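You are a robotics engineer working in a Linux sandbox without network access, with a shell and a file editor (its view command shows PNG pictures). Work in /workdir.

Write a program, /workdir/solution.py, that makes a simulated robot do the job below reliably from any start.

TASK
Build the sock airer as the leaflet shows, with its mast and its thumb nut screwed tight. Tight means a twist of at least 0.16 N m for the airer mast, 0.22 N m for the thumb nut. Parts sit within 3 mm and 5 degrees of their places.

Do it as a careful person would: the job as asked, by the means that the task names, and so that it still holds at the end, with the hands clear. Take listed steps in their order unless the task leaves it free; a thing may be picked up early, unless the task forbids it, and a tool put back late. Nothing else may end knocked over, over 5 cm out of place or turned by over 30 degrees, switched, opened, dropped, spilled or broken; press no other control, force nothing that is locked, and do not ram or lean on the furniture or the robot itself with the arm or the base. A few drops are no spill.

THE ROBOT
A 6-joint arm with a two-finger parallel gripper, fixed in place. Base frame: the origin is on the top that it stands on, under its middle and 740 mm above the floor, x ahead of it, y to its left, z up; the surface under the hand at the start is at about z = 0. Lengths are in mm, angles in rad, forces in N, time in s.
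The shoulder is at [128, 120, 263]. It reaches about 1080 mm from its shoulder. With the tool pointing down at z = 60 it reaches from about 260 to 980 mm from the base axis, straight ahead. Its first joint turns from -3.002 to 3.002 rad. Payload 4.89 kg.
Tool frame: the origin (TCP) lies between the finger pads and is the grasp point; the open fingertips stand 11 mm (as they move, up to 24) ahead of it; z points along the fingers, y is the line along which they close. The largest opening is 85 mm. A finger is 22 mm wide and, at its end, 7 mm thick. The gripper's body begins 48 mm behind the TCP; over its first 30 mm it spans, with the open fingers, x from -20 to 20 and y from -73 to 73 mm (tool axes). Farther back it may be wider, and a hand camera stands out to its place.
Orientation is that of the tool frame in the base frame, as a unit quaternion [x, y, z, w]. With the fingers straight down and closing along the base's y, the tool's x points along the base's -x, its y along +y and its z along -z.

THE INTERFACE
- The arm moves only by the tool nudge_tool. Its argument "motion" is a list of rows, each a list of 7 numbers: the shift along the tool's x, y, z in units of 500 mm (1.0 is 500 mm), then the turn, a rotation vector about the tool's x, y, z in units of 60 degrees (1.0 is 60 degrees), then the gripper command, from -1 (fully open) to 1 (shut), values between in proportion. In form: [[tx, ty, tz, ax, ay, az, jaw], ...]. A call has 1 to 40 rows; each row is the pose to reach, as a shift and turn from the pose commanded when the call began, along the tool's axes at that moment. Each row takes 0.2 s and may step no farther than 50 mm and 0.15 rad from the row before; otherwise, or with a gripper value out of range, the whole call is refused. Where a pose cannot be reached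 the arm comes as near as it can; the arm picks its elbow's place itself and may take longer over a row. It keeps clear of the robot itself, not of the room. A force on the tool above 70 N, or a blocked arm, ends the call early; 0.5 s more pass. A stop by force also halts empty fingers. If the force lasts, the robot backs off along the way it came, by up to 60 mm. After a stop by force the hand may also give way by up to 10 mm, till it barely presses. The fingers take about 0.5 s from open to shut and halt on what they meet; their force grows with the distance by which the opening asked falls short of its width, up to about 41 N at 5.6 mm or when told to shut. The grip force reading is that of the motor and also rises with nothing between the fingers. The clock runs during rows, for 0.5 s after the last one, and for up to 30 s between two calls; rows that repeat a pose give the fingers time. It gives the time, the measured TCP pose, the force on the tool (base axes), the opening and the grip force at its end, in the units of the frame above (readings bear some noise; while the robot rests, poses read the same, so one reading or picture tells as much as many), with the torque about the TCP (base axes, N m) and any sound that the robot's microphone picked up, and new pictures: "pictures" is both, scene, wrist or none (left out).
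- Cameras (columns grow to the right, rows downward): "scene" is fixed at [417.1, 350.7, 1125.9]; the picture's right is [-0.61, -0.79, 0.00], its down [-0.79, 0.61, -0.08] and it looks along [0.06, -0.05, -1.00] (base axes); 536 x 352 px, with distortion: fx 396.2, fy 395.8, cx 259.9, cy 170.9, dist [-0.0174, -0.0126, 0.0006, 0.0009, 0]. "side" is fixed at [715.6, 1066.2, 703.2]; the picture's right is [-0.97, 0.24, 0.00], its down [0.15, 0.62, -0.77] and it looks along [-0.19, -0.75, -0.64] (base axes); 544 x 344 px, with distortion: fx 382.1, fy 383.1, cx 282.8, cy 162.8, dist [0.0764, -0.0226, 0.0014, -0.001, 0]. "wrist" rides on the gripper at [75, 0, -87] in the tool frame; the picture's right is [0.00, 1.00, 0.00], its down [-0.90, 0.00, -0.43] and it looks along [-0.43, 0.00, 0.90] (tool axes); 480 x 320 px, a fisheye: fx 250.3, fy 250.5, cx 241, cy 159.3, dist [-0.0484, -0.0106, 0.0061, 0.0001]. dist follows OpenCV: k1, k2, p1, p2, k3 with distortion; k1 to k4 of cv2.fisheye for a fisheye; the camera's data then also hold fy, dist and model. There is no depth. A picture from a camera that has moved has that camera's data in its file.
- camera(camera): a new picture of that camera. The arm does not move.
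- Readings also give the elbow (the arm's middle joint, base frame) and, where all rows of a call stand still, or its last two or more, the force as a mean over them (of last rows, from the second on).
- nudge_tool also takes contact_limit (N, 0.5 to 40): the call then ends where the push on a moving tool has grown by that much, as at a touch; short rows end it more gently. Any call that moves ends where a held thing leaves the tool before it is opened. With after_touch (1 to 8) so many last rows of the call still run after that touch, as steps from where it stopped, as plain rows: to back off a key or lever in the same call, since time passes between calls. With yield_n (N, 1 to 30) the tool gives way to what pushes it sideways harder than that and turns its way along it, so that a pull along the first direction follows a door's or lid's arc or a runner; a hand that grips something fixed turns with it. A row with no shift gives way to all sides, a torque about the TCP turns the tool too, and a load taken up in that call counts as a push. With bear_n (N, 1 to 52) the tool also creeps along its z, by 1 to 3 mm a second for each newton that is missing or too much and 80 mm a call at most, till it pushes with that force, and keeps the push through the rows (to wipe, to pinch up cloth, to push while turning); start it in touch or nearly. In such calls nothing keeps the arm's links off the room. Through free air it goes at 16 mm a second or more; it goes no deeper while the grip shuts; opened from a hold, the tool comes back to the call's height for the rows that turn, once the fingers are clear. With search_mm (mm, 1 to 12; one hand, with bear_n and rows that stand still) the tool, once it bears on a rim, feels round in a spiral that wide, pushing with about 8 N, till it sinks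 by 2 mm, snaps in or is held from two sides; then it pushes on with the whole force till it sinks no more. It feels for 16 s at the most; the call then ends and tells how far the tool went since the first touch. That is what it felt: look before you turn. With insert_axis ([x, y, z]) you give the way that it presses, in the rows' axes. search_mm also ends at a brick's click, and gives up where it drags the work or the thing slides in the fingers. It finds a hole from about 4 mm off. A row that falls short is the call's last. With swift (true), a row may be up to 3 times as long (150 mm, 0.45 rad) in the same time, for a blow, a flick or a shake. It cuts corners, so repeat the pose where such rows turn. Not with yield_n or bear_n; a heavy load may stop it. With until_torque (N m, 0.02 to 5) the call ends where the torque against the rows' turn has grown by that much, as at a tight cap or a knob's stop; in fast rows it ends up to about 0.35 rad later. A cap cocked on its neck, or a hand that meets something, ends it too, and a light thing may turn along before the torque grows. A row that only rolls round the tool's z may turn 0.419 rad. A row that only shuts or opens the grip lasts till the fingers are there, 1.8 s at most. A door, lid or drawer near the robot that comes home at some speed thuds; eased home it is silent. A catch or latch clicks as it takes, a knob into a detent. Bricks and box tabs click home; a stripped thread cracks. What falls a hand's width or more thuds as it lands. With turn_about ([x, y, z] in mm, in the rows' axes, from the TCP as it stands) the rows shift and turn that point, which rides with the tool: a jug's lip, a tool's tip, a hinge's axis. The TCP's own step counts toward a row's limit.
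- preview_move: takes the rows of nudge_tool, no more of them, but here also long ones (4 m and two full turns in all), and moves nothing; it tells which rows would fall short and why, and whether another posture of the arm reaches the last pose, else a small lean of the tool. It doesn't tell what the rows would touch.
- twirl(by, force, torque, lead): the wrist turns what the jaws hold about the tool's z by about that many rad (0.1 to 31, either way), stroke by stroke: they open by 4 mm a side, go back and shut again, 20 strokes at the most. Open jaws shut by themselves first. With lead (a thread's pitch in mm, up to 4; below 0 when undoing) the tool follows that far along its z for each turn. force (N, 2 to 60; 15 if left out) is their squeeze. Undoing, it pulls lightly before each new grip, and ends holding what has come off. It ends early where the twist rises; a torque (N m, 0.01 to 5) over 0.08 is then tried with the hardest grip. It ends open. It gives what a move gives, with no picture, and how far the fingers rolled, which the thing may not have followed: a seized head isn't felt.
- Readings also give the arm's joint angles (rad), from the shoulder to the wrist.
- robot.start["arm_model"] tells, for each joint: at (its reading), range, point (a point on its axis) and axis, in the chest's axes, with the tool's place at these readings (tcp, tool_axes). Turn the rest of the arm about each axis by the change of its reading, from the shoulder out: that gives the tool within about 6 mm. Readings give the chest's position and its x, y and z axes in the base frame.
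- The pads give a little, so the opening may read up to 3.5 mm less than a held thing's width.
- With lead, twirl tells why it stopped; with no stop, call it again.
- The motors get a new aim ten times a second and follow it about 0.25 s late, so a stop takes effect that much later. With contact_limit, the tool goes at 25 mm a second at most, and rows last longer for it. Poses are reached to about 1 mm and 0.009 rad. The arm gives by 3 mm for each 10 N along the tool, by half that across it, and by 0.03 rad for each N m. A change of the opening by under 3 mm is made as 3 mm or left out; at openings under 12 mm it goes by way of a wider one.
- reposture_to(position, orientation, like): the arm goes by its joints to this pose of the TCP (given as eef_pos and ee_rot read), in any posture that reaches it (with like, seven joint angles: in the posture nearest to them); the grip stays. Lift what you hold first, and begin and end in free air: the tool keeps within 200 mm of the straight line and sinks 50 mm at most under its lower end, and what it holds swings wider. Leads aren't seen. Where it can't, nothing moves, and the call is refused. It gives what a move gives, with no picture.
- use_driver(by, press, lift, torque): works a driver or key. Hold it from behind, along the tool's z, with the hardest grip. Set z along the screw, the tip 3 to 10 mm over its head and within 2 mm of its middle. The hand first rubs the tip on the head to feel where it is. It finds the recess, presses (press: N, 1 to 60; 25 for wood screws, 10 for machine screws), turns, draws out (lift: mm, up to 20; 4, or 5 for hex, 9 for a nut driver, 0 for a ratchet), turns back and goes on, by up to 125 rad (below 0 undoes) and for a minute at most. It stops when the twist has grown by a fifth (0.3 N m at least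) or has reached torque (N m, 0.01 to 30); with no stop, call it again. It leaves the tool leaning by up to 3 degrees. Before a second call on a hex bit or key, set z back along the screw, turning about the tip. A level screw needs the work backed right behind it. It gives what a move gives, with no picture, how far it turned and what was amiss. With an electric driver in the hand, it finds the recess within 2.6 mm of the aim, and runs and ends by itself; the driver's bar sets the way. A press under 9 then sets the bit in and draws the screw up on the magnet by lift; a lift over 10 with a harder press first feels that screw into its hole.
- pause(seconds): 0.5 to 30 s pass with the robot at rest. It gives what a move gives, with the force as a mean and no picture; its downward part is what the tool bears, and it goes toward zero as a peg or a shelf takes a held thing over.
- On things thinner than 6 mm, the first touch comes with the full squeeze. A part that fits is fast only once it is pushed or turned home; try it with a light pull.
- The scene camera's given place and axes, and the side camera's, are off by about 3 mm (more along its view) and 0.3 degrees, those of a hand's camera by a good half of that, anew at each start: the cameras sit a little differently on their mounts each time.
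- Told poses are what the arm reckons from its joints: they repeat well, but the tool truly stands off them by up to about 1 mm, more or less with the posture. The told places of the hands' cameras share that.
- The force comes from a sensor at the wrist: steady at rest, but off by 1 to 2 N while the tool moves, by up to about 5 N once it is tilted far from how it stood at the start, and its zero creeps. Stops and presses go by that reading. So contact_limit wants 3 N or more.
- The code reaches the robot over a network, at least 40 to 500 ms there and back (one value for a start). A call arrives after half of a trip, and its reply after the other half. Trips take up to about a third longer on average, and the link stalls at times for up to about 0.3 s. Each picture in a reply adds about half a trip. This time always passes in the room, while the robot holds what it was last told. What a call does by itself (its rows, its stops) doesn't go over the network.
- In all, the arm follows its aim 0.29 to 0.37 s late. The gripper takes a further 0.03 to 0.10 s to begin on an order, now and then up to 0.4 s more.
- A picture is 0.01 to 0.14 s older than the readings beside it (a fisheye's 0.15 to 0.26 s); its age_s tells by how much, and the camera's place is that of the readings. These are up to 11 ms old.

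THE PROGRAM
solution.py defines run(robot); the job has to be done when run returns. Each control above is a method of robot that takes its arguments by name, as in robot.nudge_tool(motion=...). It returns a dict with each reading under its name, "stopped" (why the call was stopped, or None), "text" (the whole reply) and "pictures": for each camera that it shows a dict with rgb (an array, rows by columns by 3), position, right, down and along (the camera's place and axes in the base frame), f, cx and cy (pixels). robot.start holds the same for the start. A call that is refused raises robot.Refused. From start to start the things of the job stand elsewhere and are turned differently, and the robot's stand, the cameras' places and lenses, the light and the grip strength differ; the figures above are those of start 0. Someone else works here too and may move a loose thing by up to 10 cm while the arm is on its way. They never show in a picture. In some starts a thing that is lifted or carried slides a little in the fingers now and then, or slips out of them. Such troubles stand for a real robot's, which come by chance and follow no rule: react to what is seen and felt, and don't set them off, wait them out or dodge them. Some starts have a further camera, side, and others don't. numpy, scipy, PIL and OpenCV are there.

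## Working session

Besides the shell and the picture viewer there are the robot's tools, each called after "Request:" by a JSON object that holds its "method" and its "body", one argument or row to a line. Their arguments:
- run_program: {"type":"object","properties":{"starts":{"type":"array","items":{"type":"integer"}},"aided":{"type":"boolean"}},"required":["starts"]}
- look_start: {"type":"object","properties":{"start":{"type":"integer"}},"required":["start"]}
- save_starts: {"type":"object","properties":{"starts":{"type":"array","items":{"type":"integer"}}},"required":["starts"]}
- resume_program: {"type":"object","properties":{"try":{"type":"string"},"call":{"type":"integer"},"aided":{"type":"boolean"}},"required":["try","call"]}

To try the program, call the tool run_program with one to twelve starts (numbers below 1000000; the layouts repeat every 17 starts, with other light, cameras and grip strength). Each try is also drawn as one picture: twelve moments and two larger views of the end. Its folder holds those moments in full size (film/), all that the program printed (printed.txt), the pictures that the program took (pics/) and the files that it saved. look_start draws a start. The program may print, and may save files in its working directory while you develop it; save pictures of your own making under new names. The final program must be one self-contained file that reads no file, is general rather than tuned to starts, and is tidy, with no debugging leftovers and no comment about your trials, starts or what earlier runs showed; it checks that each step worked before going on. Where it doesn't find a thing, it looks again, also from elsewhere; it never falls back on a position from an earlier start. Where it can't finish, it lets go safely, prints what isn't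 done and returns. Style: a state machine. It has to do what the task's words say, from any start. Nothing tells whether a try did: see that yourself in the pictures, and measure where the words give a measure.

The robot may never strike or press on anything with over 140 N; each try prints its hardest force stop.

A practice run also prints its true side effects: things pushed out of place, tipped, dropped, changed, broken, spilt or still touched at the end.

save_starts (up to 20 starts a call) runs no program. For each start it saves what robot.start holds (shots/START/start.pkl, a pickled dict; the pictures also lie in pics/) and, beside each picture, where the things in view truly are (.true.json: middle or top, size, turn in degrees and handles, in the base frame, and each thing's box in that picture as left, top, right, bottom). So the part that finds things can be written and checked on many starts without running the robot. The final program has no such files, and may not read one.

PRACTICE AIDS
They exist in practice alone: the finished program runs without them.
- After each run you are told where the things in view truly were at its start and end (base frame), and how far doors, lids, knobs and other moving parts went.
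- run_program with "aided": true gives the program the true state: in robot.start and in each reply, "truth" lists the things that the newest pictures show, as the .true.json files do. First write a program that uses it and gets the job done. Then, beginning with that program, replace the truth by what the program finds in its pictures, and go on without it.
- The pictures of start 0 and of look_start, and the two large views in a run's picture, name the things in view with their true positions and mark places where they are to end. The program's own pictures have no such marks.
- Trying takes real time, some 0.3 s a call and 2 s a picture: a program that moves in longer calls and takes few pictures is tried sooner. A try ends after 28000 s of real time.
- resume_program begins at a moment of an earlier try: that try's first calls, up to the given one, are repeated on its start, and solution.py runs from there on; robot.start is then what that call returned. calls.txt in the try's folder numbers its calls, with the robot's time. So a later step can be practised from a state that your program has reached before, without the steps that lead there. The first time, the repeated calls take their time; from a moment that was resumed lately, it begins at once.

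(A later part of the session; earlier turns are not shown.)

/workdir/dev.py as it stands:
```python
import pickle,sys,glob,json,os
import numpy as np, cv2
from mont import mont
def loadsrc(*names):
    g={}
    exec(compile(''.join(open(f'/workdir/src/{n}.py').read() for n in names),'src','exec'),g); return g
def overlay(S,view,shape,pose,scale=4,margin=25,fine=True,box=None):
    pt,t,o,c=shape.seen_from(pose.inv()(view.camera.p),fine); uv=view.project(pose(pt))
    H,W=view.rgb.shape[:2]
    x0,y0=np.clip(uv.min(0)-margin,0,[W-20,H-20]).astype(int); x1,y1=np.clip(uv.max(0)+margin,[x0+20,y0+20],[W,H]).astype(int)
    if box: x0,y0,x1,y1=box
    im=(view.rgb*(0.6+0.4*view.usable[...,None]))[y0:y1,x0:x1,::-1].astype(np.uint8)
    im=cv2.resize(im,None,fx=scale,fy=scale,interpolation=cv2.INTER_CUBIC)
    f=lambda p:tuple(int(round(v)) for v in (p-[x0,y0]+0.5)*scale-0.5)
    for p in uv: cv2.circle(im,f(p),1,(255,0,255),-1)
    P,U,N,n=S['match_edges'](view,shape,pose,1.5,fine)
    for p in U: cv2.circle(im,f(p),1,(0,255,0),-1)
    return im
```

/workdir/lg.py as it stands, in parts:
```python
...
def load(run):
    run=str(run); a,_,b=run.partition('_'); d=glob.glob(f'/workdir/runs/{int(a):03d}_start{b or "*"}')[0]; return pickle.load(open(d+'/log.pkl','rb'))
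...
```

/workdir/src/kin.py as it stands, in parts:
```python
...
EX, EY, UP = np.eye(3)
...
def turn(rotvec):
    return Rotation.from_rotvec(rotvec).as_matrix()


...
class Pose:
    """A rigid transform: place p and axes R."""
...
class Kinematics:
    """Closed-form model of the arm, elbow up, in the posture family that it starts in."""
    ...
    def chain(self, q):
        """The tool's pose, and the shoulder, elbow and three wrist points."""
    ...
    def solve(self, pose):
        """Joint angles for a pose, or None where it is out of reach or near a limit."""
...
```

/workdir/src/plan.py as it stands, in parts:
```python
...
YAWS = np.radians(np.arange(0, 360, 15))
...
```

```bash
cd /workdir && cat src/plan.py src/debug.py lg.py tr.py e1.py
```

```text
# ---------------------------------------------------------------- the room, and ways through it

SKY, HOVER, LIFT = 320.0, 80.0, 22.0
LINK_RADIUS, BLOCKED = 55.0, 50.0
YAWS = np.radians(np.arange(0, 360, 15))
SLANTS = [UP] + [UP + slope * heading(yaw) for slope in (0.25, 0.6) for yaw in YAWS[::3]]

TABLE = Solid((-2000, -2000, -50), (2000, 2000, 0), comfort=2)
STAND = [Solid((-120, -210, 0), (150, 120, 100)), drum(25, 0, 900, -85, -170)]
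BERTH = [Solid((-14, -21, -25), (12, 21, 17.5), comfort=2), Solid((80, -21, -25), (88, 21, 17.5), comfort=2),
         Solid((-17, -36, -25), (101, 36, -14.5), comfort=4)]
BOARD = [Solid((-100, -35, 0), (100, 35, BOARD_TOP), comfort=2), drum(5, 0, 30, -67), drum(5, 0, 30, 67)]
BACKDROP = [Solid((-2000, 335, 0), (2000, 400, 2000), comfort=20), Solid((385, 175, 0), (2000, 400, 195), comfort=20),
            Solid((-2000, 165, 0), (-385, 400, 195), comfort=20)]


def leaflet_solid(half_width):
    return Solid((-half_width, 0, -100), (half_width, 282, 0), comfort=20, pose=LEAFLET_FACE)


def columns(solids):
    return [np.array(column) for column in zip(*[(s.pose.p, s.pose.R, s.low, s.high, s.radius) for s in solids])]


def distances(solid_columns, points):
    """How far each point is from each solid; negative inside."""
    p, R, low, high, radius = solid_columns
    local = (points - p[:, None]) @ R
    x, y, z = np.moveaxis(np.maximum(low[:, None] - local, local - high[:, None]), -1, 0)
    flat = np.hypot(np.maximum(x, 0), np.maximum(y, 0)) + np.minimum(np.maximum(x, y), 0) - radius[:, None]
    return np.hypot(np.maximum(flat, 0), np.maximum(z, 0)) + np.minimum(np.maximum(flat, z), 0)


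@dataclass(eq=False)
class Part:
    """One part of the kit: where it was last seen, and whether it is built in."""
    kind: Kind
    pose: Pose = None
    fitted: bool = False
    pocket: int = None
    troubles: int = 0

    @property
    def middle(self):
        return self.pose(self.kind.points.mean(0))

    @property
    def solids(self):
        return [solid.placed(self.pose) for solid in self.kind.solids]

    def covers(self, point):
        """Whether a point lies over or under this part."""
        return distances(columns(self.solids), np.array([(point[0], point[1], self.middle[2])])).min() < 6


@dataclass
class Grasp:
    """The tool's pose in a part's frame, the width held, the opening to come in with, and how little it is liked."""
    pose: Pose
    width: float
    opening: float
    cost: float


class Space:
    """The solids that the robot has to keep clear of, with its fingers at an opening and a load in them."""

    def __init__(self, kinematics, solids, opening, load=np.zeros((0, 3))):
        self.kinematics, self.solids = kinematics, columns(solids)
        self.comfort = np.array([solid.comfort for solid in solids])
        self.balls = np.vstack([hand_balls(round(opening)), np.column_stack([load, np.zeros(len(load))])])

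    def cost(self, tool, caution=1.0):
        """Zero for an easy pose well clear of things, BLOCKED or more at a touch, infinite out of reach."""
        q = self.kinematics.solve(tool)
        if q is None or q[0] < -1.86 or q[2] > 2.74:
            return math.inf
        strain = ramp(-q[2], -0.5, -0.25) + ramp(q[2], 2.55, 2.74) + ramp(abs(q[5]), 2.7, 3.0)
        joints = np.array(self.kinematics.chain(q)[1][1:])
        links = np.linspace(joints[:-1], joints[1:], 5)[1:].reshape(-1, 3)
        near = distances(self.solids, tool([(0, 0, -80)]))[:, 0] < 270
        gaps = distances(self.solids, links).min(1) - LINK_RADIUS
        hand = distances([column[near] for column in self.solids], tool(self.balls[:, :3])) - self.balls[:, 3]
        gaps[near] = np.minimum(gaps[near], hand.min(1))
        return float(strain + np.clip(caution * self.comfort / np.maximum(gaps, 1e-3) - 1, 0, BLOCKED).sum())

    def line_cost(self, start, end, caution=1.0):
        """The worst cost on a straight line, its start left out."""
        count = math.ceil(start.gap(end)[0] / 30 + 1e-6)
        return max(self.cost(start.toward(end, (i + 1) / count), caution) for i in range(count))

    def way_up(self, pose, height):
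        """The clearest straight way from a pose up to a height: its cost and its end."""
        if pose.p[2] >= height:
            return 0.0, pose
        best = math.inf, pose
        for rank, way in enumerate(SLANTS):
            if best[0] <= 0.1 * rank:
                break
            end = pose.shifted(way * (height - pose.p[2]))
            best = min(best, (0.1 * rank + self.line_cost(pose, end, 2), end), key=lambda option: option[0])
        return best

    def swing(self, start, end):
        """Poses from one to another as the joints would take them, on an even slope."""
        first, last = self.kinematics.solve(start), self.kinematics.solve(end)
        if first is None or last is None:
            return [start.toward(end, t) for t in np.linspace(0, 1, 9)[1:]]
        count = math.ceil(max(start.gap(end)[0] / 45, np.abs(last - first).max() / 0.3, 1))
        return [self.kinematics.chain(first + t * (last - first))[0].at_height(start.toward(end, t).p[2])
                for t in np.arange(1, count) / count] + [end]

    def route(self, start, goal):
        """The clearest of the ways that rise, swing across and come down; None if all are blocked."""
        best = math.inf, None
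        for rank, height in enumerate((0, 170, 250, SKY)):
            if best[0] <= 0.2 * rank:
                break
            (up, first), (down, last) = self.way_up(start, height), self.way_up(goal, height)
            across = self.swing(first, last)
            over = max(self.cost(pose, 3) for pose in across)
            if max(down, over) < BLOCKED:
                best = min(best, (0.2 * rank + up + over + down, [first, *across, goal]), key=lambda option: option[0])
        return best[1]


def backed(tool, distance):
    return tool.shifted(-distance * tool.R[:, 2])


def leant_grasp(yaw, lean, width, tip, top):
    """A grasp across an upright axis, with the fingers' lowest corner at the height tip."""
    R = pointing_down(yaw, lean)
    end = tip + FINGER_HALF_WIDTH * abs(math.sin(lean))
    rise = min(top - end, 20) / 2
    return Pose((end + rise) * UP - (finger_reach(width) - rise / math.cos(lean)) * R[:, 2], R)


def mast_grasps():
    """Grasps across the tube of the lying mast, leant toward its top so that it can be stood up."""
    for along, lean, roll, depth, flip, gap in itertools.product(
            (75, 62, 90, 105), (20, 10, 30, 40, 0, -10, -20), (0, -15, 15, -30, 30), (11, 14, 17), (0, 1), (18, 10)):
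        R = turn(math.radians(roll) * UP) @ axes(-EX - math.tan(math.radians(lean)) * UP, (2 * flip - 1) * UP)
        cost = abs(along - 75) / 30 + abs(lean - 20) / 25 + abs(roll) / 15 + (depth - 11) / 15 + 2 * flip
        yield Grasp(Pose(along * UP - depth * R[:, 2], R), MAST.width, MAST.width + gap, cost + 0.8 * (gap < 18))


def arm_grasps():
    """Grasps across the bar of a standing arm, and across the tang of one that lies on its side."""
    for lean, tip in itertools.product((0, 8, -8, 16, -16, 24), (10, 19.5)):
        pose = leant_grasp(math.pi, math.radians(lean), ARM.width, tip, ARM.height).shifted(25 * EX)
        yield Grasp(pose, ARM.width, 26, abs(lean) / 3 + 1.5 * (tip > 10))
    for side, lean, flip in itertools.product((-1, 1), np.radians((45, 40, 20, 0)), (-1, 1)):
        z = -side * math.cos(lean) * EY - math.sin(lean) * UP
        across = math.cos(lean) * UP - side * math.sin(lean) * EY
        end = np.array((0, -3 * side, TANG - 1 - 7 * math.tan(lean))) - FINGER_HALF_WIDTH * across
        yield Grasp(Pose(end - finger_reach(12) * z, axes(z, -flip * across)), 12, 26, 2 + (flip < 0))


def round_grasps(kind):
    """Grasps across an upright part, from all sides."""
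    leans = (0, 8, -8, 15, -15) if kind is DISC else (0, 10, -10, 20, -20, 30, -30, 40, -40)
    for (rank, tip), lean, yaw, gap in itertools.product(enumerate(kind.tips), leans, YAWS, (20, 10)):
        pose = leant_grasp(yaw, math.radians(lean), kind.width, tip, kind.height)
        yield Grasp(pose, kind.width, kind.width + gap, abs(lean) / 15 + 0.4 * rank + 0.6 * (gap < 20))


@lru_cache
def grasps(kind):
    """The ways to take a part, the best liked first."""
    found = mast_grasps() if kind is MAST else arm_grasps() if kind is ARM else round_grasps(kind)
    return sorted(found, key=lambda grasp: grasp.cost)


class Room:
    """What is known of the table: the kit's parts, and the things that stand round them."""

    def __init__(self, kinematics):
        self.kinematics = kinematics
        self.parts = [Part(kind) for kind in (FOOT, DISH, MAST, CROWN, *[ARM] * POCKETS, DISC, NUT)]
        self.foot, self.crown = self.of_kind(FOOT)[0], self.of_kind(CROWN)[0]
        self.foot.fitted = True
        self.frame, self.backdrop, self.fixtures, self.board = None, [], [], []

    def furnish(self, views):
        """Lays out the table from the racked arms, whose tangs point to its front, and from some views of it."""
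        arms = self.of_kind(ARM)
        middle = np.mean([arm.middle for arm in arms], 0) * (1, 1, 0)
        for arm in arms:
            arm.pose = arm.pose if arm.pose.R[:, 0] @ (middle - self.kinematics.origin) > 0 else end_for_end(arm.pose)
        self.frame = Pose(middle, axes(UP, -sum(arm.pose.R[:, 1] for arm in arms)))
        self.backdrop = [solid.placed(self.frame) for solid in BACKDROP]
        self.fixtures = [solid.placed(arm.pose) for arm in arms for solid in BERTH]
        boards = [(score, pose) for view in views for score, pose in spot_board(view, self.frame.R)
                  if self.frame.inv()(pose.p)[1] < -90]
        if boards:
            self.board = [solid.placed(max(boards, key=lambda spot: spot[0])[1]) for solid in BOARD]
            self.fixtures += self.board
        leaflets = [(score, pose, view) for view in views for score, pose in spot_leaflet(view, self.frame.R)
                    if score > 0.75 and np.linalg.norm(self.frame.inv()(pose.p) - 100 * EY) < 150]
        if leaflets:
            _, pose, view = max(leaflets, key=lambda spot: spot[0])
            pose = fit_shape(view, LEAFLET, pose, (20, 10, 0, 0, 0, 0.08), NEAR).pose
            self.backdrop.append(leaflet_solid(215).placed(pose))
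        else:
            self.backdrop.append(leaflet_solid(280).placed(self.frame @ Pose(80 * EY)))

    def rested(self, part):
        """The pose of a part that was spotted on the table, raised onto the board if it lies there."""
        on_board = self.board and distances(columns(self.board), part.middle[None] * (1, 1, 0) + UP).min() < 0
        return part.pose.shifted(BOARD_TOP * UP) if on_board else part.pose

    def of_kind(self, kind):
        return [part for part in self.parts if part.kind is kind]

    def others(self, part):
        return [other for other in self.parts if other is not part and other.pose is not None]

    def build_in(self, part, pose):
        part.pose, part.fitted = pose, True
        if part.kind is ARM:
            part.pocket = min(range(POCKETS), key=lambda index: self.pocket(index).gap(pose)[0])

    def move_airer(self, place):
        shift = (place - self.foot.pose.p) * (1, 1, 0)
        for part in self.parts:
            if part.fitted:
                part.pose = part.pose.shifted(shift)

    def move_crown(self, pose):
        self.crown.pose = pose
        for arm in self.of_kind(ARM):
            if arm.fitted:
                arm.pose = self.pocket(arm.pocket)

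    def pocket(self, index):
        """An arm's pose in one of the crown's pockets."""
        return self.crown.pose @ Pose(R=turn(pocket_angle(index) * UP)) @ Pose((POCKET_RADIUS, 0, CROWN.height - TANG))

    def open_pockets(self):
        return sorted(set(range(POCKETS)) - {arm.pocket for arm in self.of_kind(ARM) if arm.fitted})

    def pocket_seats(self):
        """The open pockets with their costs: one that balances the crown comes first, then one near the wrist's stop."""
        free, blind = self.open_pockets(), self.kinematics.swivel(self.crown.pose.p) + math.pi
        return [(2 * ((index + POCKETS // 2) % POCKETS in free)
                 + abs(wrap(bearing(self.pocket(index).R[:, 0]) - blind)) / 2, self.pocket(index)) for index in free]

    def resting_places(self, part):
        """Poses for a part on the clearest stretch of the table that is within easy reach, each with a cost."""
        x, y = np.meshgrid(np.arange(-260, 261, 20), np.arange(-340, -99, 20))
        places = self.frame(np.column_stack([x.ravel(), y.ravel(), np.full(x.size, 10)]))
        solids = STAND + self.backdrop + self.fixtures + [drum(150, 0, 300).placed(self.foot.pose)]
        clear = distances(columns(solids + [s for other in self.others(part) for s in other.solids]), places).min(0)
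        reach = np.linalg.norm((places - self.kinematics.origin)[:, :2], axis=1)
        place = places[np.argmax(np.minimum(clear, 150) - np.maximum(abs(reach - 540) - 130, 0))] * (1, 1, 0)
        if part.kind is MAST:
            ways = [heading(bearing(place - self.kinematics.origin) + side * math.pi / 2) for side in (-1, 1)]
            return [(0, lying_mast(place - 80 * way, way)) for way in ways]
        postures = [(0, Pose())]
        if part.kind is ARM:
            postures = [(0, Pose((-53, 0, CLIP_DROP))), (8, on_its_side(-1)), (8, on_its_side(1))]
        return [(cost, Pose(place, turn(yaw * UP)) @ posture) for cost, posture in postures for yaw in YAWS]

    def cost_under_arms(self, part):
        """What it would cost to take a part once all arms are in."""
        wheel = [solid.placed(self.pocket(index)) for index in range(POCKETS) for solid in ARM.solids]
        room = copy.copy(self)
        room.fixtures = self.fixtures + wheel
        return room.best_grasp(part, self.resting_places(part), Pose(R=pointing_down(0)))[0]

    def space(self, opening, spare=None, load=None):
        """The space for the hand, but for the spare part; load is that part's pose in the hand, if it is held."""
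        solids = [TABLE, *STAND, *self.backdrop, *self.fixtures] + [solid for part in self.others(spare) for solid in part.solids]
        return Space(self.kinematics, solids, opening, *([load(spare.kind.points)] if load else []))

    def best_seat(self, part, grasp, seats):
        """The cost and the pose of the seat, out of several, that a grasp reaches best."""
        space, best = self.space(grasp.opening, part), (math.inf, None)
        for cost, seat in sorted(seats, key=lambda option: option[0]):
            tool = seat @ grasp.pose
            for pose, caution in ((tool, 0.2), (backed(tool, 40), 1), (tool.shifted(HOVER * UP), 2)):
                cost += space.cost(pose, caution) if cost < best[0] else 0
            best = min(best, (cost, seat), key=lambda option: option[0])
        return best

    def best_grasp(self, part, seats, near, shunned=()):
        """The grasp that takes a part most easily and can bring it to one of its seats, with its cost.

        Of equal grasps it takes the one nearest to the axes `near`, and it avoids those like the shunned ones.
        """
        shut, spaces, best = self.space(part.kind.width, part), {}, (BLOCKED, None)
        for grasp in grasps(part.kind):
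            if grasp.cost >= best[0]:
                break
            if grasp.opening not in spaces:
                spaces[grasp.opening] = self.space(grasp.opening, part)
            tool, space = part.pose @ grasp.pose, spaces[grasp.opening]
            costs = [lambda: 0.1 * tool.gap(near)[1] + 3 * sum(grasp.pose.gap(old.pose)[1] < 0.3 for old in shunned),
                     lambda: space.cost(tool) + shut.cost(tool),
                     lambda: shut.cost(tool.shifted(LIFT * UP)) + space.line_cost(tool, backed(tool, HOVER)),
                     lambda: space.way_up(backed(tool, HOVER), 280)[0],
                     lambda: self.best_seat(part, grasp, seats)[0]]
            total = grasp.cost
            for cost in costs:
                total += cost() if total < best[0] else 0
            best = min(best, (total, grasp), key=lambda option: option[0])
        return best


# ================= debug wrapper (dev only)
import pickle, time, traceback
np.set_printoptions(suppress=True, linewidth=200, precision=2)
LOG = []
def _true(truth, part):
    c = [t for t in truth or [] if t['name'].endswith(part.kind.name)]
    if not c or part.pose is None: return None
    lo, hi = part.kind.shape.edges[:, 0].min(0), part.kind.shape.edges[:, 0].max(0)
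    mid = part.pose({'mast': (0, 0, 97), 'arm': (53, 0, 11), 'nut': (0, 0, 12.5), 'foot': (0, 0, 25)}.get(part.kind.name, (lo + hi) / 2))
    t = min(c, key=lambda t: np.linalg.norm(mid - t['centre']))
    return '%s tilt %s' % ((mid - t['centre']).round(1), t['tilt'])
class Spy:
    def __init__(s, robot): s.r, s.start, s.Refused, s.n, s.truth, s.last = robot, robot.start, robot.Refused, 0, robot.start.get('truth'), None
    def __getattr__(s, name):
        def call(**kw):
            o = getattr(s.r, name)(**kw); s.n += 1; s.last = o
            if name == 'camera': s.truth = o.get('truth')
            s.trace.append((s.n, name, {k: v for k, v in kw.items() if k != 'motion'}, {k: v for k, v in o.items() if k in ('time', 'eef_pos', 'contact_force', 'torque', 'gripper_width', 'stopped')}, ' / '.join(l for l in o['text'].split('\n') if not l.startswith(('time','eef_pos','ee_rot','contact_force','torque','gripper_','joint','elbow','chest','stopped','picture')))[:400]))
            return o
        return call
    trace = []
def _view(e):
    pic = dict(e['pic']); pic['rgb'] = cv2.imdecode(pic['rgb'], 1)
    v = View(pic, Pose(*e['cam']), e['tool'] and Pose(*e['tool'])); v.usable = cv2.imdecode(e['usable'], 0).astype(np.float32); return v
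def _restore(job, folder, call):
    L, _ = pickle.load(open('/workdir/runs/%s/log.pkl' % folder, 'rb')); room = job.room
    def put(e):
        for p, (n, fitted, pose) in zip(room.parts, e['parts']): p.fitted, p.pose = fitted, pose and Pose(*pose)
    put([e for e in L if e['state'] == 'CALIBRATE'][0]); room.furnish([_view(e) for e in L if e['state'] == 'SURVEY'])
    e = [e for e in L if e['call'] <= call and e['tool']][-1]; put(e); job.hand.mount = Pose(*e['tool']).inv() @ Pose(*e['cam'])
    for a in room.of_kind(ARM):
        if a.fitted: room.build_in(a, a.pose)
    job.hand.opening = job.hand.width; job.survey = lambda: State.CHOOSE
def run(robot):
    resumed = 'arm_model' not in robot.start or robot.start.get('time', 0) > 5
    if resumed:
        folder, call, exp = open('/workdir/resume.txt').read().split()
        first = pickle.load(open('/workdir/shots/%d/start.pkl' % (int(folder.split('start')[1]) % 17), 'rb'))
        robot.start.update(robot.pause(seconds=0.5)); robot.start['arm_model'] = first['arm_model']
        robot.start['pictures'] = {c: robot.camera(camera=c)['pictures'][c] for c in ('scene', 'wrist')}
    spy = Spy(robot); job = Job(spy)
    if resumed: _restore(job, folder, int(call))
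    g = globals(); now = ['']; t0 = time.time()
    out = open('log.txt', 'w')
    def say(*a): print(*a, file=out, flush=True)
    fs = g['fit_shape']
    def fit_shape_(view, shape, pose, slack, stages=WIDE, about=None):
        f = fs(view, shape, pose, slack, stages, about)
        if LOG: LOG[-1]['fits'].append((getattr(shape, 'tag', 'crown'), pose.p, pose.R, f.pose.p, f.pose.R, f.share, f.count))
        say('      fit', getattr(shape, 'tag', 'crown'), '%.2f %d' % (f.share, f.count), 'moved', f.pose.p - pose.p, np.degrees(rotvec(f.pose.R @ pose.R.T)).round(1), 'at', f.pose.p.round(1))
        return f
    for k in (FOOT, DISH, MAST, ARM, DISC, NUT): k.shape.tag = k.name
    LEAFLET.tag = 'leaflet'; BAR.tag = 'arm'; TANG_END.tag = 'tang'; g['fit_shape'] = fit_shape_
    for name in ('wrist_view', 'scene_view'):
        def viewer(f=getattr(job.hand, name), name=name):
            v = f(); pic = dict(v.lens); pic['rgb'] = cv2.imencode('.png', pic['rgb'])[1]
            LOG.append(dict(pic=pic, cam=(v.camera.p, v.camera.R), tool=v.tool and (v.tool.p, v.tool.R), width=job.hand.width, state=now[0], part=job.part.kind.name, truth=spy.truth, fits=[], call=spy.n, usable=cv2.imencode('.png', v.usable.astype(np.uint8))[1],
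                            parts=[(p.kind.name, p.fitted, p.pose and (p.pose.p, p.pose.R)) for p in job.room.parts], grip=job.grip and (job.grip.pose.p, job.grip.pose.R)))
            say('    view', len(LOG) - 1, name, 'call', spy.n, 'tcp', job.hand.pose.p); return v
        setattr(job.hand, name, viewer)
    for st in State:
        if st is State.DONE: continue
        def state(f=getattr(job, st.name.lower()), st=st):
            now[0] = st.name; say(st.name, job.part.kind.name, 'call', spy.n, 't %.0f' % (time.time() - t0)); n0 = len(spy.trace)
            try: return f()
            except Exception as e:
                say('  TROUBLE', repr(e))
                if not isinstance(e, Trouble): say(traceback.format_exc())
                raise
            finally:
                for n, name, kw, o, tail in spy.trace[n0:]:
                    if name != 'camera' and (o.get('stopped') or 'sound' in tail or 'hear' in tail or 'search_mm' in kw or name == 'twirl'): say('    #%d' % n, name, o['eef_pos'], 'F', o['contact_force'], 'w', o['gripper_width'], '|', (str(o.get('stopped') or '')[:75] + (' // ' + tail.replace('\n', ' / ')[:150] if name == 'twirl' or 'sound' in tail or 'hear' in tail or 'search_mm' in kw else '')), 'SEARCH' * ('search_mm' in kw))
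                if st is State.SURVEY:
                    for p in job.room.parts: say('   ', p.kind.name, p.pose and p.pose.p.round())
                    say('    fixtures', len(job.room.fixtures), [job.room.frame.inv()(s.pose.p).round() for s in job.room.fixtures[18:19] + job.room.backdrop[-1:]] if job.room.frame else '')
                if st is State.CALIBRATE: d = job.hand.told_mount.inv() @ job.hand.mount; say('    mount', d.p, rotvec(d.R) * 1000)
                if st is State.GRASP and job.grip: say('    grip', job.grip.pose.p, job.grip.pose.R[:, 2], 'open', job.grip.opening, 'cost %.1f' % job.grip.cost, 'w', job.hand.width, 'aside', job.aside)
                if st in (State.AIM,) and job.grip: say('    grip', job.grip.pose.p, job.grip.pose.R[:, 2], 'seat', job.seat and job.seat.p)
                if st in (State.INSERT,): say('    over seat %.1f' % job.height_over_seat(), 'miss', (((job.hand.pose @ job.grip.pose.inv()).p - job.seat.p) @ job.seat.R)[:2])
                if spy.truth and st in (State.CHECK, State.SCREW): say('    vs truth', _true(spy.truth, job.part), 'foot', _true(spy.truth, job.room.foot))
        setattr(job, st.name.lower(), state)
    try:
        if resumed and exp != '-': exec(open('/workdir/' + exp).read(), dict(g, job=job, say=say, spy=spy, _true=_true))
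        else: job.run()
    finally:
        pickle.dump((LOG, spy.trace), open('log.pkl', 'wb')); print('calls', spy.n, 'views', len(LOG), 'real %.0f s' % (time.time() - t0))
from dev import *
S=loadsrc('kin','vision','parts','plan','hand','job'); globals().update(S)
np.set_printoptions(suppress=True,linewidth=200,precision=2)
KINDS={k.name:k for k in (FOOT,DISH,MAST,CROWN,ARM,DISC,NUT)}
KINDS['tang']=Kind('tang',TANG_END)
def load(run):
    run=str(run); a,_,b=run.partition('_'); d=glob.glob(f'/workdir/runs/{int(a):03d}_start{b or "*"}')[0]; return pickle.load(open(d+'/log.pkl','rb'))
def view_of(e):
    pic=dict(e['pic']); pic['rgb']=cv2.imdecode(pic['rgb'],1)
    v=View(pic,Pose(*e['cam']),e['tool'] and Pose(*e['tool']))
    if e['tool']: v.hide_hand(e['width'])
    else: v.usable=cv2.imdecode(e['usable'],0).astype(np.float32)
    return v
def show(e,i=-1,scale=3,margin=25):
    v=view_of(e); f=e['fits'][i]; return overlay(S,v,KINDS[f[0]].shape,Pose(f[3],f[4]),scale=scale,margin=margin)
def whole(e): return cv2.imdecode(e['pic']['rgb'],1)[:,:,::-1].copy()
if __name__=='__main__':
    L,_=load(sys.argv[1]); ims=[]
    for a in sys.argv[2:]:
        if ':' in a: n,i=a.split(':'); ims.append(show(L[int(n)],int(i)))
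        else: ims.append(whole(L[int(a)]))
    mont(ims,'v/a.png',scale=1,cols=min(len(ims),4 if ':' in sys.argv[2] else 2))
from lg import *
L,T=load(sys.argv[1])
for t in T[int(sys.argv[2])-1:int(sys.argv[3])]:
    o=t[3]
    if t[1]!='camera': print(t[0],t[1][:5],{k:v for k,v in t[2].items() if k!='insert_axis'} or '',o.get('time'),o.get('eef_pos'),'F',o.get('contact_force'),'T',o.get('torque'),o.get('gripper_width'),(o.get('stopped') or '')[:60],t[4][:90])
job.choose(); job.look(); job.grasp(); hand=job.hand; part=job.part; grip0=job.grip
say('width',hand.width)
def over_crown():
    job.grip=grip0
    seat = job.room.best_seat(part, grip0, job.seats(part))[1]
    job.go(seat.at_height(195+40) @ grip0.pose @ Pose(-15*EX)); v=hand.wrist_view()
    T=[t for t in spy.truth if t['name'].endswith('arm')]; g=hand.pose@grip0.pose.inv(); t=min(T,key=lambda t:np.linalg.norm(g((53,0,11))-t['centre']))
    print('held', g.inv()(t['centre'])-(53,0,11), t['tilt'], hand.width)
over_crown()
rest = job.room.best_seat(part, grip0, job.room.resting_places(part))[1]
for push in (10,12,14,16):
    tool = job.room.best_seat(part, grip0, [(0,r.at_height(2.5) @ Pose(R=turn(-0.6*EY))) for _,r in job.room.resting_places(part)])[1] @ grip0.pose
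    job.go(tool.shifted(60*UP)); hand.touch(tool.shifted(-10*UP),4); z=hand.pose.p[2]
    hand.nudge([hand.pose.shifted(-push*UP*k/6) for k in range(1,7)]); print('pushed',z-hand.pose.p[2],spy.last['contact_force'],spy.last['torque'])
    hand.move(hand.pose.shifted(90*UP)); over_crown()
tool=rest@grip0.pose
job.go(tool.shifted(90*UP)); print(hand.touch(tool.shifted(-2*UP),4), hand.pose.p[2]-tool.p[2]); print(hand.nudge([hand.pose.toward(tool.shifted(-3*UP),k/15) for k in range(1,16)],contact_limit=15), hand.pose.p[2]-tool.p[2],spy.last['contact_force'])
hand.open_to(26); hand.move(backed(hand.pose,80)); hand.wrist_view()
t=min([t for t in spy.truth if t['name'].endswith('arm')],key=lambda t:np.linalg.norm(rest((53,0,11))-t['centre'])); print(t, rest.inv()(t['centre']))
```

```bash
cd /workdir && grep -n -B14 -A6 "TROUBLE" runs/031_start18/log.txt | cut -c1-210 | head -90
```

```text
60-      fit mast 0.69 189 moved [-7.13 -2.34  2.65] [ 0.8 -0.2  2.2] at [  98.4 -591.6   22.6]
61-GRASP mast call 42 t 75
62-    view 16 wrist_view call 45 tcp [  93.3 -673.4   33.6]
63-      fit mast 0.61 121 moved [ 0.25  1.25 -4.56] [-2.6  0.2 -0.5] at [  98.6 -590.4   18.1]
64-    grip [13.16  0.   79.79] [-0.94  0.   -0.34] open 36 cost 0.2 w 18.0 aside False
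65-AIM mast call 48 t 82
66-    view 17 wrist_view call 50 tcp [ 378.2 -525.7  155.2]
67-      fit mast 0.66 85 moved [ 0.17  0.54 -0.01] [ 0.2 -0.   0. ] at [ 389.4 -483.    87.1]
68-      fit mast 0.70 84 moved [0.34 1.14 0.85] [ 0.8 -0.2  0. ] at [ 389.6 -482.4   87.9]
69-      fit mast 0.68 82 moved [0.19 0.69 7.97] [ 1.3 -0.3  0. ] at [ 389.5 -482.9   87. ]
70-      fit mast 0.50 72 moved [0.63 0.72 2.48] [ 0.5 -0.1  0. ] at [ 389.9 -482.8   73.6]
71-      fit foot 0.78 96 moved [ 0.15 -0.34  0.  ] [0. 0. 0.] at [ 375.5 -539.7    0. ]
72-    grip [13.04  0.1  80.13] [-0.94 -0.   -0.34] seat [ 375.53 -539.7    42.  ]
73-INSERT mast call 50 t 86
74:  TROUBLE Trouble('it stays 13 mm over its seat')
75-    #53 nudge_tool [378.4, -527.1, 129.3] F [3.0, 1.1, 1.9] w 18.0 | stopped in row 3: the force on the tool changed by as much as was asked; th 
76-    #54 nudge_tool [378.4, -527.6, 135.0] F [3.9, 0.1, 2.3] w 18.0 | stopped in row 3: the arm was blocked (forearm on something outside); the c // mean force: [3.74, 1.02, 2.31] / the forearm leant on somet
77-    over seat 12.9 miss [-0.87 -0.19]
78-RECOVER mast call 54 t 93
79-AIM mast call 55 t 94
80-    view 18 wrist_view call 57 tcp [ 378.6 -526.6  155.8]
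81-      fit mast 0.79 95 moved [ 0.23 -0.05  0.24] [ 0.  -0.2 -0.2] at [ 390.3 -484.    87.9]
82-      fit mast 0.80 95 moved [0.27 0.12 0.4 ] [ 0.5 -0.3 -0.2] at [ 390.3 -483.9   88.1]
83-      fit mast 0.79 95 moved [ 0.25 -0.17  7.9 ] [ 0.7 -0.3 -0.2] at [ 390.3 -484.2   87.6]
84-      fit mast 0.51 72 moved [0.5  2.93 6.22] [ 0.9 -0.2  0. ] at [ 390.5 -481.1   77.9]
85-      fit foot 0.78 91 moved [0.26 0.02 0.  ] [0. 0. 0.] at [ 375.8 -539.7    0. ]
86-    grip [13.   -0.   79.92] [-0.94  0.   -0.34] seat [ 375.79 -539.68   42.  ]
87-INSERT mast call 57 t 97
88-    #61 nudge_tool [379.3, -527.6, 122.2] F [3.7, 0.8, 2.2] w 18.0 | stopped in row 2: the arm was blocked (forearm on something outside); the c 
89-    over seat 0.3 miss [-0.43 -0.49]
90-RELEASE mast call 61 t 104
91:  TROUBLE Trouble('stopped in row 2: the arm was blocked; the commanded pose is now the measured one')
92-    #63 nudge_tool [380.0, -525.4, 124.1] F [4.7, 0.1, 1.9] w 35.5 | stopped in row 2: the arm was blocked; the commanded pose is now the measur 
93-RECOVER mast call 63 t 106
94-SCREW mast call 65 t 107
95-    view 19 wrist_view call 67 tcp [ 375.2 -539.6  290. ]
96-      fit foot 0.95 158 moved [-0.88  0.62  0.  ] [0. 0. 0.] at [ 374.9 -539.1    0. ]
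97-    view 20 wrist_view call 84 tcp [ 375.3 -539.4  290.4]
```

```bash
cd /workdir && for s in 20 28 31; do echo == $s; grep -n -m1 -B9 -A3 "TROUBLE" runs/031_start$s/log.txt | cut -c1-230; done
```

```text
== 20
245-      fit arm 0.89 219 moved [-0.11  0.46  0.  ] [ 0.   0.  -0.3] at [308.  -64.3  22.5]
246-    grip [26.94 -0.   35.3 ] [-0.14  0.   -0.99] open 26 cost 2.7 w 7.9 aside False
247-AIM arm call 204 t 469
248-    view 48 wrist_view call 206 tcp [584.9 107.4 254.7]
249-      fit tang 0.99 89 moved [-0.04 -0.29  0.03] [ 0. -0. -0.] at [582.9 132.  217. ]
250-      fit foot 0.97 100 moved [0.16 0.27 0.  ] [0. 0. 0.] at [578.4 168.2   0. ]
251-      fit crown 0.66 87 moved [-0.12 -0.13 -0.07] [ 0.8 -0.3 -3.7] at [579.5 167.8 170.1]
252-    grip [28.04  0.06 35.3 ] [-0.14 -0.   -0.99] seat [579.93 148.8  176.14]
253-INSERT arm call 206 t 475
254:  TROUBLE Trouble('it stays 2 mm over its seat')
255-    #214 nudge_tool [579.6, 121.0, 213.8] F [-0.5, -0.4, 1.9] w 7.9 | stopped in row 6: the force on the tool changed by as much as was asked; th 
256-    #215 nudge_tool [579.4, 122.9, 214.0] F [-2.4, -3.7, 2.9] w 7.9 |  // mean force: [-0.58, -0.84, 4.0] / the tool went since the first touch: [-0.3, 2.2, 0.2] SEARCH
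257-    over seat 2.4 miss [-1.95  0.2 ]
== 28
222-      fit arm 0.90 242 moved [-0.3   0.19  0.  ] [0.  0.  0.1] at [806.3 363.6  22.5]
223-    grip [25.  0. 34.] [ 0.  0. -1.] open 26 cost 0.0 w 8.1 aside False
224-AIM arm call 201 t 412
225-    view 44 wrist_view call 204 tcp [454.4 344.7 253.3]
226-      fit tang 0.99 83 moved [ 0.33 -0.52  0.01] [-0. -0.  0.] at [464.3 320.2 219.5]
227-      fit foot 0.99 108 moved [0.12 0.21 0.  ] [0. 0. 0.] at [475.8 290.5   0. ]
228-      fit crown 0.66 99 moved [ 0.46  0.1  -0.38] [-0.4  0.9  1.8] at [477.2 289.2 170. ]
229-    grip [26.17  0.12 34.  ] [-0.  0. -1.] seat [469.94 306.95 175.36]
230-INSERT arm call 204 t 421
231:  TROUBLE Trouble('it stays 3 mm over its seat')
232-    #217 nudge_tool [458.7, 332.2, 211.4] F [-1.3, 0.5, 1.1] w 7.8 | stopped in row 5: the force on the tool changed by as much as was asked; th 
233-    #218 nudge_tool [458.5, 330.6, 210.9] F [-1.7, 2.7, 4.1] w 7.8 |  // mean force: [-1.01, 0.75, 3.71] / the tool went since the first touch: [-0.5, -1.5, -0.3] SEARCH
234-    over seat 2.6 miss [-1.32  0.64]
== 31
32-    mount [ 0.96  2.08 -4.8 ] [-1.08 -0.91 -0.31]
33-CHOOSE foot call 23 t 47
34-LOOK dish call 23 t 47
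35-    view 11 wrist_view call 25 tcp [626.8 450.2 105.8]
36-      fit dish 0.60 154 moved [-3.42  4.16  0.09] [-10.   -6.3   0. ] at [624.2 455.1   0.1]
37-GRASP dish call 25 t 51
38-    view 12 wrist_view call 28 tcp [620.6 460.1  31.4]
39-      fit dish 0.05 12 moved [-0.    0.3   0.63] [ 0.6 -2.   0.4] at [624.2 455.4   0.7]
40-      fit dish 0.58 83 moved [-6.6  12.2   1.36] [-5.3 -7.3  0. ] at [572.1 473.4   1.4]
41:  TROUBLE Trouble('it has moved')
42-    grip [ 0.   0.  28.3] [ 0.  0. -1.] open 61 cost 0.0 w 61.2 aside False
43-RECOVER dish call 28 t 56
44-LOOK dish call 30 t 57
```

```bash
cd /workdir && python3 tr.py 31_18 49 66 | cut -c1-330; python3 - <<'E'
from lg import *
L,T=load('31_18')
print(T[53][4]); print(T[53][3]['stopped'])
E
ls runs/031_start18 runs/031_start18/film | head -40; grep -c "blocked\|leant" runs/0*/log.txt
```

```text
49 nudge  106.4 [378.2, -525.7, 155.2] F [1.4, -0.2, 0.2] T [0.09, 0.14, -0.13] 18.0  
51 nudge  110.0 [379.2, -527.3, 146.5] F [3.8, 0.5, 2.4] T [0.38, 0.04, -0.54] 18.0  
52 nudge {'contact_limit': 6} 111.7 [379.0, -527.4, 132.3] F [4.2, 0.6, 1.7] T [0.28, 0.1, -0.6] 18.0  
53 nudge {'contact_limit': 4} 113.1 [378.4, -527.1, 129.3] F [3.0, 1.1, 1.9] T [0.29, 0.02, -0.45] 18.0 stopped in row 3: the force on the tool changed by as much a 
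54 nudge {'bear_n': 8, 'search_mm': 4} 115.8 [378.4, -527.6, 135.0] F [3.9, 0.1, 2.3] T [0.38, 0.05, -0.62] 18.0 stopped in row 3: the arm was blocked (forearm on something  mean force: [3.74, 1.02, 2.31] / the forearm leant on something, up to 79 N / hardest pres
55 nudge  117.3 [378.5, -528.0, 214.8] F [4.6, 0.8, 2.2] T [0.34, 0.09, -0.68] 18.0  hardest press of base, trunk or arm so far: 78 N / stops so far: 1
56 nudge  120.5 [378.6, -526.6, 155.8] F [2.2, -0.3, 0.5] T [0.11, 0.21, -0.19] 18.0  mean force: [2.07, 0.25, -0.17] / hardest press of base, trunk or arm so far: 78 N / stops
58 nudge  124.0 [379.2, -527.3, 146.5] F [3.4, 0.6, 2.7] T [0.41, 0.01, -0.51] 18.0  hardest press of base, trunk or arm so far: 78 N / stops so far: 1
59 nudge {'contact_limit': 6} 125.7 [379.1, -527.3, 132.3] F [3.9, 1.4, 2.5] T [0.35, 0.05, -0.53] 18.0  hardest press of base, trunk or arm so far: 78 N / stops so far: 1
60 nudge {'contact_limit': 4} 127.4 [379.1, -527.6, 122.4] F [1.8, 2.7, 1.9] T [0.4, 0.09, -0.44] 18.0  the forearm leant on something, up to 68 N / hardest press of base, trunk or arm so far: 7
61 nudge {'contact_limit': 4} 128.6 [379.3, -527.6, 122.2] F [3.7, 0.8, 2.2] T [0.34, 0.05, -0.54] 18.0 stopped in row 2: the arm was blocked (forearm on something  the forearm leant on something, up to 82 N / hardest press of base, trunk or arm so far: 8
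62 nudge  130.4 [379.2, -527.8, 122.8] F [3.9, 0.5, 3.5] T [0.4, 0.04, -0.58] 35.5  mean force: [3.67, 0.97, 3.25] / the forearm leant on something, up to 36 N / hardest pres
63 nudge  131.6 [380.0, -525.4, 124.1] F [4.7, 0.1, 1.9] T [0.2, 0.14, -0.71] 35.5 stopped in row 2: the arm was blocked; the commanded pose is the forearm leant on something, up to 55 N / hardest press of base, trunk or arm so far: 8
64 nudge  132.9 [380.0, -525.4, 124.2] F [4.8, -0.2, 1.9] T [0.22, 0.14, -0.73] 35.5  mean force: [4.75, 0.05, 2.04] / hardest press of base, trunk or arm so far: 80 N / stops 
65 nudge  134.6 [379.8, -477.4, 203.8] F [3.7, 0.6, 2.3] T [0.24, 0.05, -0.57] 35.5  hardest press of base, trunk or arm so far: 80 N / stops so far: 3
66 nudge  139.0 [375.2, -539.6, 290.0] F [0.9, -0.4, 0.1] T [0.05, 0.13, 0.01] 39.6  hardest press of base, trunk or arm so far: 80 N / stops so far: 3
mean force: [3.74, 1.02, 2.31] / the forearm leant on something, up to 79 N / hardest press of base, trunk or arm so far: 78 N / stops so far: 1
stopped in row 3: the arm was blocked (forearm on something outside); the commanded pose is now the measured one
runs/031_start18:
calls.txt
film
film.png
log.pkl
log.txt
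pics
printed.txt
solution.py

runs/031_start18/film:
00_0s.png
01_22s.png
02_40s.png
03_68s.png
04_98s.png
05_127s.png
06_154s.png
07_330s.png
08_408s.png
09_511s.png
10_601s.png
11_834s.png
runs/024_start2/log.txt:0
runs/025_start0/log.txt:0
runs/025_start13/log.txt:0
runs/025_start5/log.txt:0
runs/026_start0/log.txt:0
runs/026_start13/log.txt:0
runs/026_start15/log.txt:0
runs/026_start5/log.txt:0
runs/026_start7/log.txt:0
runs/026_start9/log.txt:0
runs/027_start5/log.txt:0
runs/028_start5/log.txt:0
runs/029_start5/log.txt:0
runs/030_start5/log.txt:0
runs/031_start18/log.txt:4
runs/031_start20/log.txt:0
runs/031_start21/log.txt:0
runs/031_start23/log.txt:0
runs/031_start24/log.txt:0
runs/031_start25/log.txt:0
runs/031_start26/log.txt:0
runs/031_start27/log.txt:0
runs/031_start28/log.txt:0
runs/031_start29/log.txt:0
runs/031_start31/log.txt:0
runs/031_start33/log.txt:0
```

```bash
cd /workdir && sed -n 44,70p runs/031_start31/log.txt | cut -c1-200; grep -n -B9 -A3 "met no seat" runs/031_start31/log.txt | cut -c1-200; python3 lg.py 31_31 11 12 13
```

```text
LOOK dish call 30 t 57
    view 13 wrist_view call 32 tcp [558.3 483.8 108.1]
      fit dish 1.00 249 moved [0.83 0.07 0.31] [5.2 6.7 0. ] at [572.9 473.5   1.7]
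      fit dish 1.00 249 moved [0.01 0.06 1.4 ] [0. 0. 0.] at [572.9 473.5   1.4]
GRASP dish call 32 t 59
    view 14 wrist_view call 35 tcp [572.6 473.5  33.5]
      fit dish 0.95 208 moved [-0.59 -0.12  0.2 ] [ 0.  -0.2  0. ] at [572.3 473.4   1.6]
      fit dish 0.94 206 moved [-0.03  0.03  1.5 ] [0. 0. 0.] at [572.3 473.4   1.5]
    grip [ 0.   0.  28.3] [ 0.  0. -1.] open 61 cost 0.0 w 40.4 aside False
AIM dish call 38 t 68
    view 15 wrist_view call 40 tcp [615.2 128.7 103.1]
      fit dish 0.95 188 moved [-0.8  -1.39  0.38] [ 0.  -0.3  0. ] at [614.4 127.3  75.2]
      fit dish 0.96 189 moved [-0.79 -1.42  0.47] [-0.1 -0.4  0. ] at [614.4 127.2  75.3]
      fit foot 0.82 71 moved [-0.23 -1.64  0.  ] [0. 0. 0.] at [633.6  96.3   0. ]
    grip [ 0.95  1.4  27.92] [-0.01 -0.   -1.  ] seat [633.55  96.29  14.  ]
INSERT dish call 40 t 73
    #46 nudge_tool [634.6, 97.4, 63.6] F [-0.2, 0.8, -0.8] w 40.4 | stopped in row 6: the force on the tool changed by as much as was asked; th 
    #47 nudge_tool [633.2, 98.7, 43.6] F [0.9, 0.1, 0.2] w 40.4 | stopped in row 3: it sank and bears again, or is held from two sides; the c // mean force: [-0.81, 0.62, 3.46] / the tool went since t
    over seat 1.7 miss [-1.08  0.77]
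RELEASE dish call 47 t 91
CHECK dish call 49 t 93
    view 16 wrist_view call 50 tcp [633.   98.9  93.4]
      fit dish 0.98 235 moved [-0.97  0.82  1.93] [-0.1 -0.4  0. ] at [632.6  97.1  15.9]
    vs truth [ 0.6 -1.7 -0.2] tilt 0 foot [-0.4 -1.7  0. ] tilt 0
CHOOSE dish call 50 t 94
LOOK mast call 50 t 94
    view 17 wrist_view call 52 tcp [483.   36.7 111.4]
166-      fit arm 0.85 201 moved [ 0.81 -0.1   0.  ] [ 0.   0.  -0.2] at [481.3 -33.5  22.5]
167-    grip [25.  0. 34.] [ 0.  0. -1.] open 26 cost 0.0 w 8.1 aside False
168-AIM arm call 139 t 365
169-    view 34 wrist_view call 141 tcp [685.2 120.3 254. ]
170-      fit tang 0.95 82 moved [-0.83  1.22 -0.  ] [ 0. -0. -0.] at [660.4 109.8 220.1]
171-      fit foot 0.97 119 moved [-3.74 -1.61  0.  ] [0. 0. 0.] at [628.4  96.1   0. ]
172-      fit crown 0.91 192 moved [3.11 4.44 0.52] [ 2.1 -3.8 -0.1] at [630.3  97.6 172.1]
173-    grip [26.76 -1.46 34.01] [-0.  0. -1.] seat [647.02 105.79 179.32]
174-INSERT arm call 141 t 371
175:  TROUBLE Trouble('it met no seat')
176-    over seat -2.0 miss [ 0.03 -0.23]
177-RECOVER arm call 154 t 390
178-AIM arm call 155 t 392
```

View /workdir/runs/031_start18/film/05_127s.png

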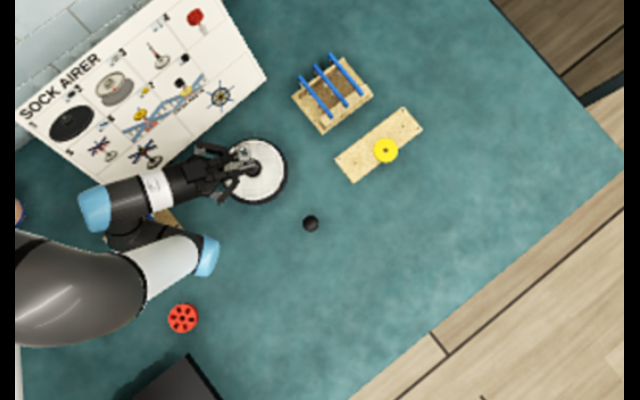

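```bash
cd /workdir && python3 - <<'E'
from lg import *
import pickle
L,T=load('31_18')
st=pickle.load(open('shots/1/start.pkl','rb'))
K=Kinematics(st)
e=L[18]; tool=Pose(*e['tool']); g=Pose(*e['grip'])
home=Pose((379.3,-527.6,122.2),Pose(*L[16]['tool']).R)
print(K.origin,K.upper,K.fore,K.offset,K.wrist,K.tool)
print('tool z',tool.R[:,2])
for p in e['parts']: print(p[0],p[1],p[2][0].round())
E
grep -n "^6[01] \|^5[34] " runs/031_start18/calls.txt | cut -c1-300; head -3 runs/031_start18/calls.txt | cut -c1-300
```

```text
[ 59.9   0.1 263. ] 425.0141339789548 392.0166947897427 133.96632 99.98141184476665 242.02078
tool z [-0.12 -0.45 -0.88]
foot True [ 376. -540.    0.]
dish True [ 376. -540.   14.]
mast False [  99. -590.   18.]
crown False [ 220. -230.    0.]
arm False [ 367. -783.   22.]
arm False [ 367. -825.   22.]
arm False [ 362. -744.   22.]
arm False [ 358. -310.   22.]
arm False [ 360. -269.   22.]
arm False [ 360. -226.   22.]
disc False [ 230. -800.    8.]
nut False [ 215. -568.    0.]
53:53 113.1 s nudge_tool
54:54 115.8 s nudge_tool
60:60 127.4 s nudge_tool
61:61 128.6 s nudge_tool
1 1.4 s nudge_tool
2 1.6 s camera
3 7.5 s nudge_tool
```

```bash
cd /workdir && python3 - <<'E'
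from lg import *
import pickle
L,T=load('31_18')
st=pickle.load(open('shots/1/start.pkl','rb'))
K=Kinematics(st)
e=L[18]; g=Pose(*e['grip'])
t=Pose(*e['tool'])
# seat yaw nearest to the aim pose
best=min((Pose((375.8,-539.7,42),turn(y*UP))@g for y in YAWS),key=lambda p:np.linalg.norm(p.p-(379.1,-527.6,122)))
print(best.p,best.R[:,2],best.R[:,0])
q=K.solve(best); print(q); print(np.array(K.chain(q)[1]).round())
print(st['arm_model'])
for t in L[18]['truth']: print(t['name'],t['centre'],t.get('size'))
E
ls runs/031_start18/pics | head -5; ls shots/1/pics; python3 -c "
import json;print([ (t['name'],t.get('centre')) for t in json.load(open('/workdir/shots/1/pics/000_scene.true.json'))] if isinstance(json.load(open('/workdir/shots/1/pics/000_scene.true.json')),list) else json.load(open('/workdir/shots/1/pics/000_scene.true.json')).keys())"
```

```text
[ 379.08 -527.08  122.13] [-0.24 -0.91 -0.34] [ 0.09  0.33 -0.94]
[-0.96  0.97  1.99  4.03  2.37  0.38]
[[  60.    0.  263.]
 [ 261. -288.  503.]
 [ 300. -344.  117.]
 [ 410. -267.  117.]
 [ 438. -307.  204.]]
{'at': [-1.57656, -0.19809, 0.0, 2.01306, 1.81619, 1.57132, -1.57638], 'range': [[-2.96706, 2.96706], [-1.65806, 1.95477], [0.0, 0.0], [0.03491, 2.86234], [-1.15192, 4.76475], [-2.96706, 2.96706], [-3.05433, 3.05433]], 'point': [[60.0, 0.0, 0.0], [198.0, -0.8, 0.0], [198.0, -0.8, 0.0], [67.5, 83.6, 416.7], [65.3, -296.8, 322.0], [192.3, -297.5, 322.0], [191.7, -397.6, 222.1]], 'axis': [[0.0, 0.0, 1.0], [1.0, -0.0057, 0.0], [0.0, 0.0, 0.0], [1.0, -0.0057, 0.0], [-1.0, 0.0057, 0.0], [0.0057, 1.0, -0.0013], [-0.0006, -0.0012, -1.0]], 'slides': [False, False, False, False, False, False, False], 'tcp': [191.6, -397.8, 80.1], 'tool_axes': [[-1.0, 0.0002, 0.0006], [0.0002, 1.0, -0.0012], [-0.0006, -0.0012, -1.0]]}
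airer foot [375.0, -539.0, 25.0] [150.0, 150.0, 50.0]
drip dish [375.0, -539.0, 25.0] [132.0, 132.0, 22.0]
slotted crown [215.0, -232.0, 12.0] [57.0, 58.0, 24.0]
airer arm [416.0, -223.0, 34.0] [118.0, 8.0, 41.0]
airer arm [417.0, -265.0, 34.0] [118.0, 8.0, 41.0]
airer arm [416.0, -307.0, 34.0] [118.0, 8.0, 41.0]
airer arm [416.0, -743.0, 34.0] [118.0, 8.0, 41.0]
airer arm [416.0, -785.0, 34.0] [118.0, 8.0, 41.0]
airer arm [416.0, -827.0, 34.0] [118.0, 8.0, 41.0]
locking disc [233.0, -797.0, 12.0] [54.0, 54.0, 8.0]
airer mast [372.0, -548.0, 159.0] [40.0, 40.0, 194.0]
thumb nut [207.0, -566.0, 13.0] [34.0, 34.0, 25.0]
sock airer leaflet [611.0, -476.0, 133.0] [420.0, 193.0, 265.0]
000_scene.json
000_scene.png
000_side.json
000_side.png
000_wrist.json
000_scene.json
000_scene.png
000_scene.true.json
000_side.json
000_side.png
000_side.true.json
000_wrist.json
000_wrist.png
000_wrist.true.json
dict_keys(['time_s', 'things'])
```

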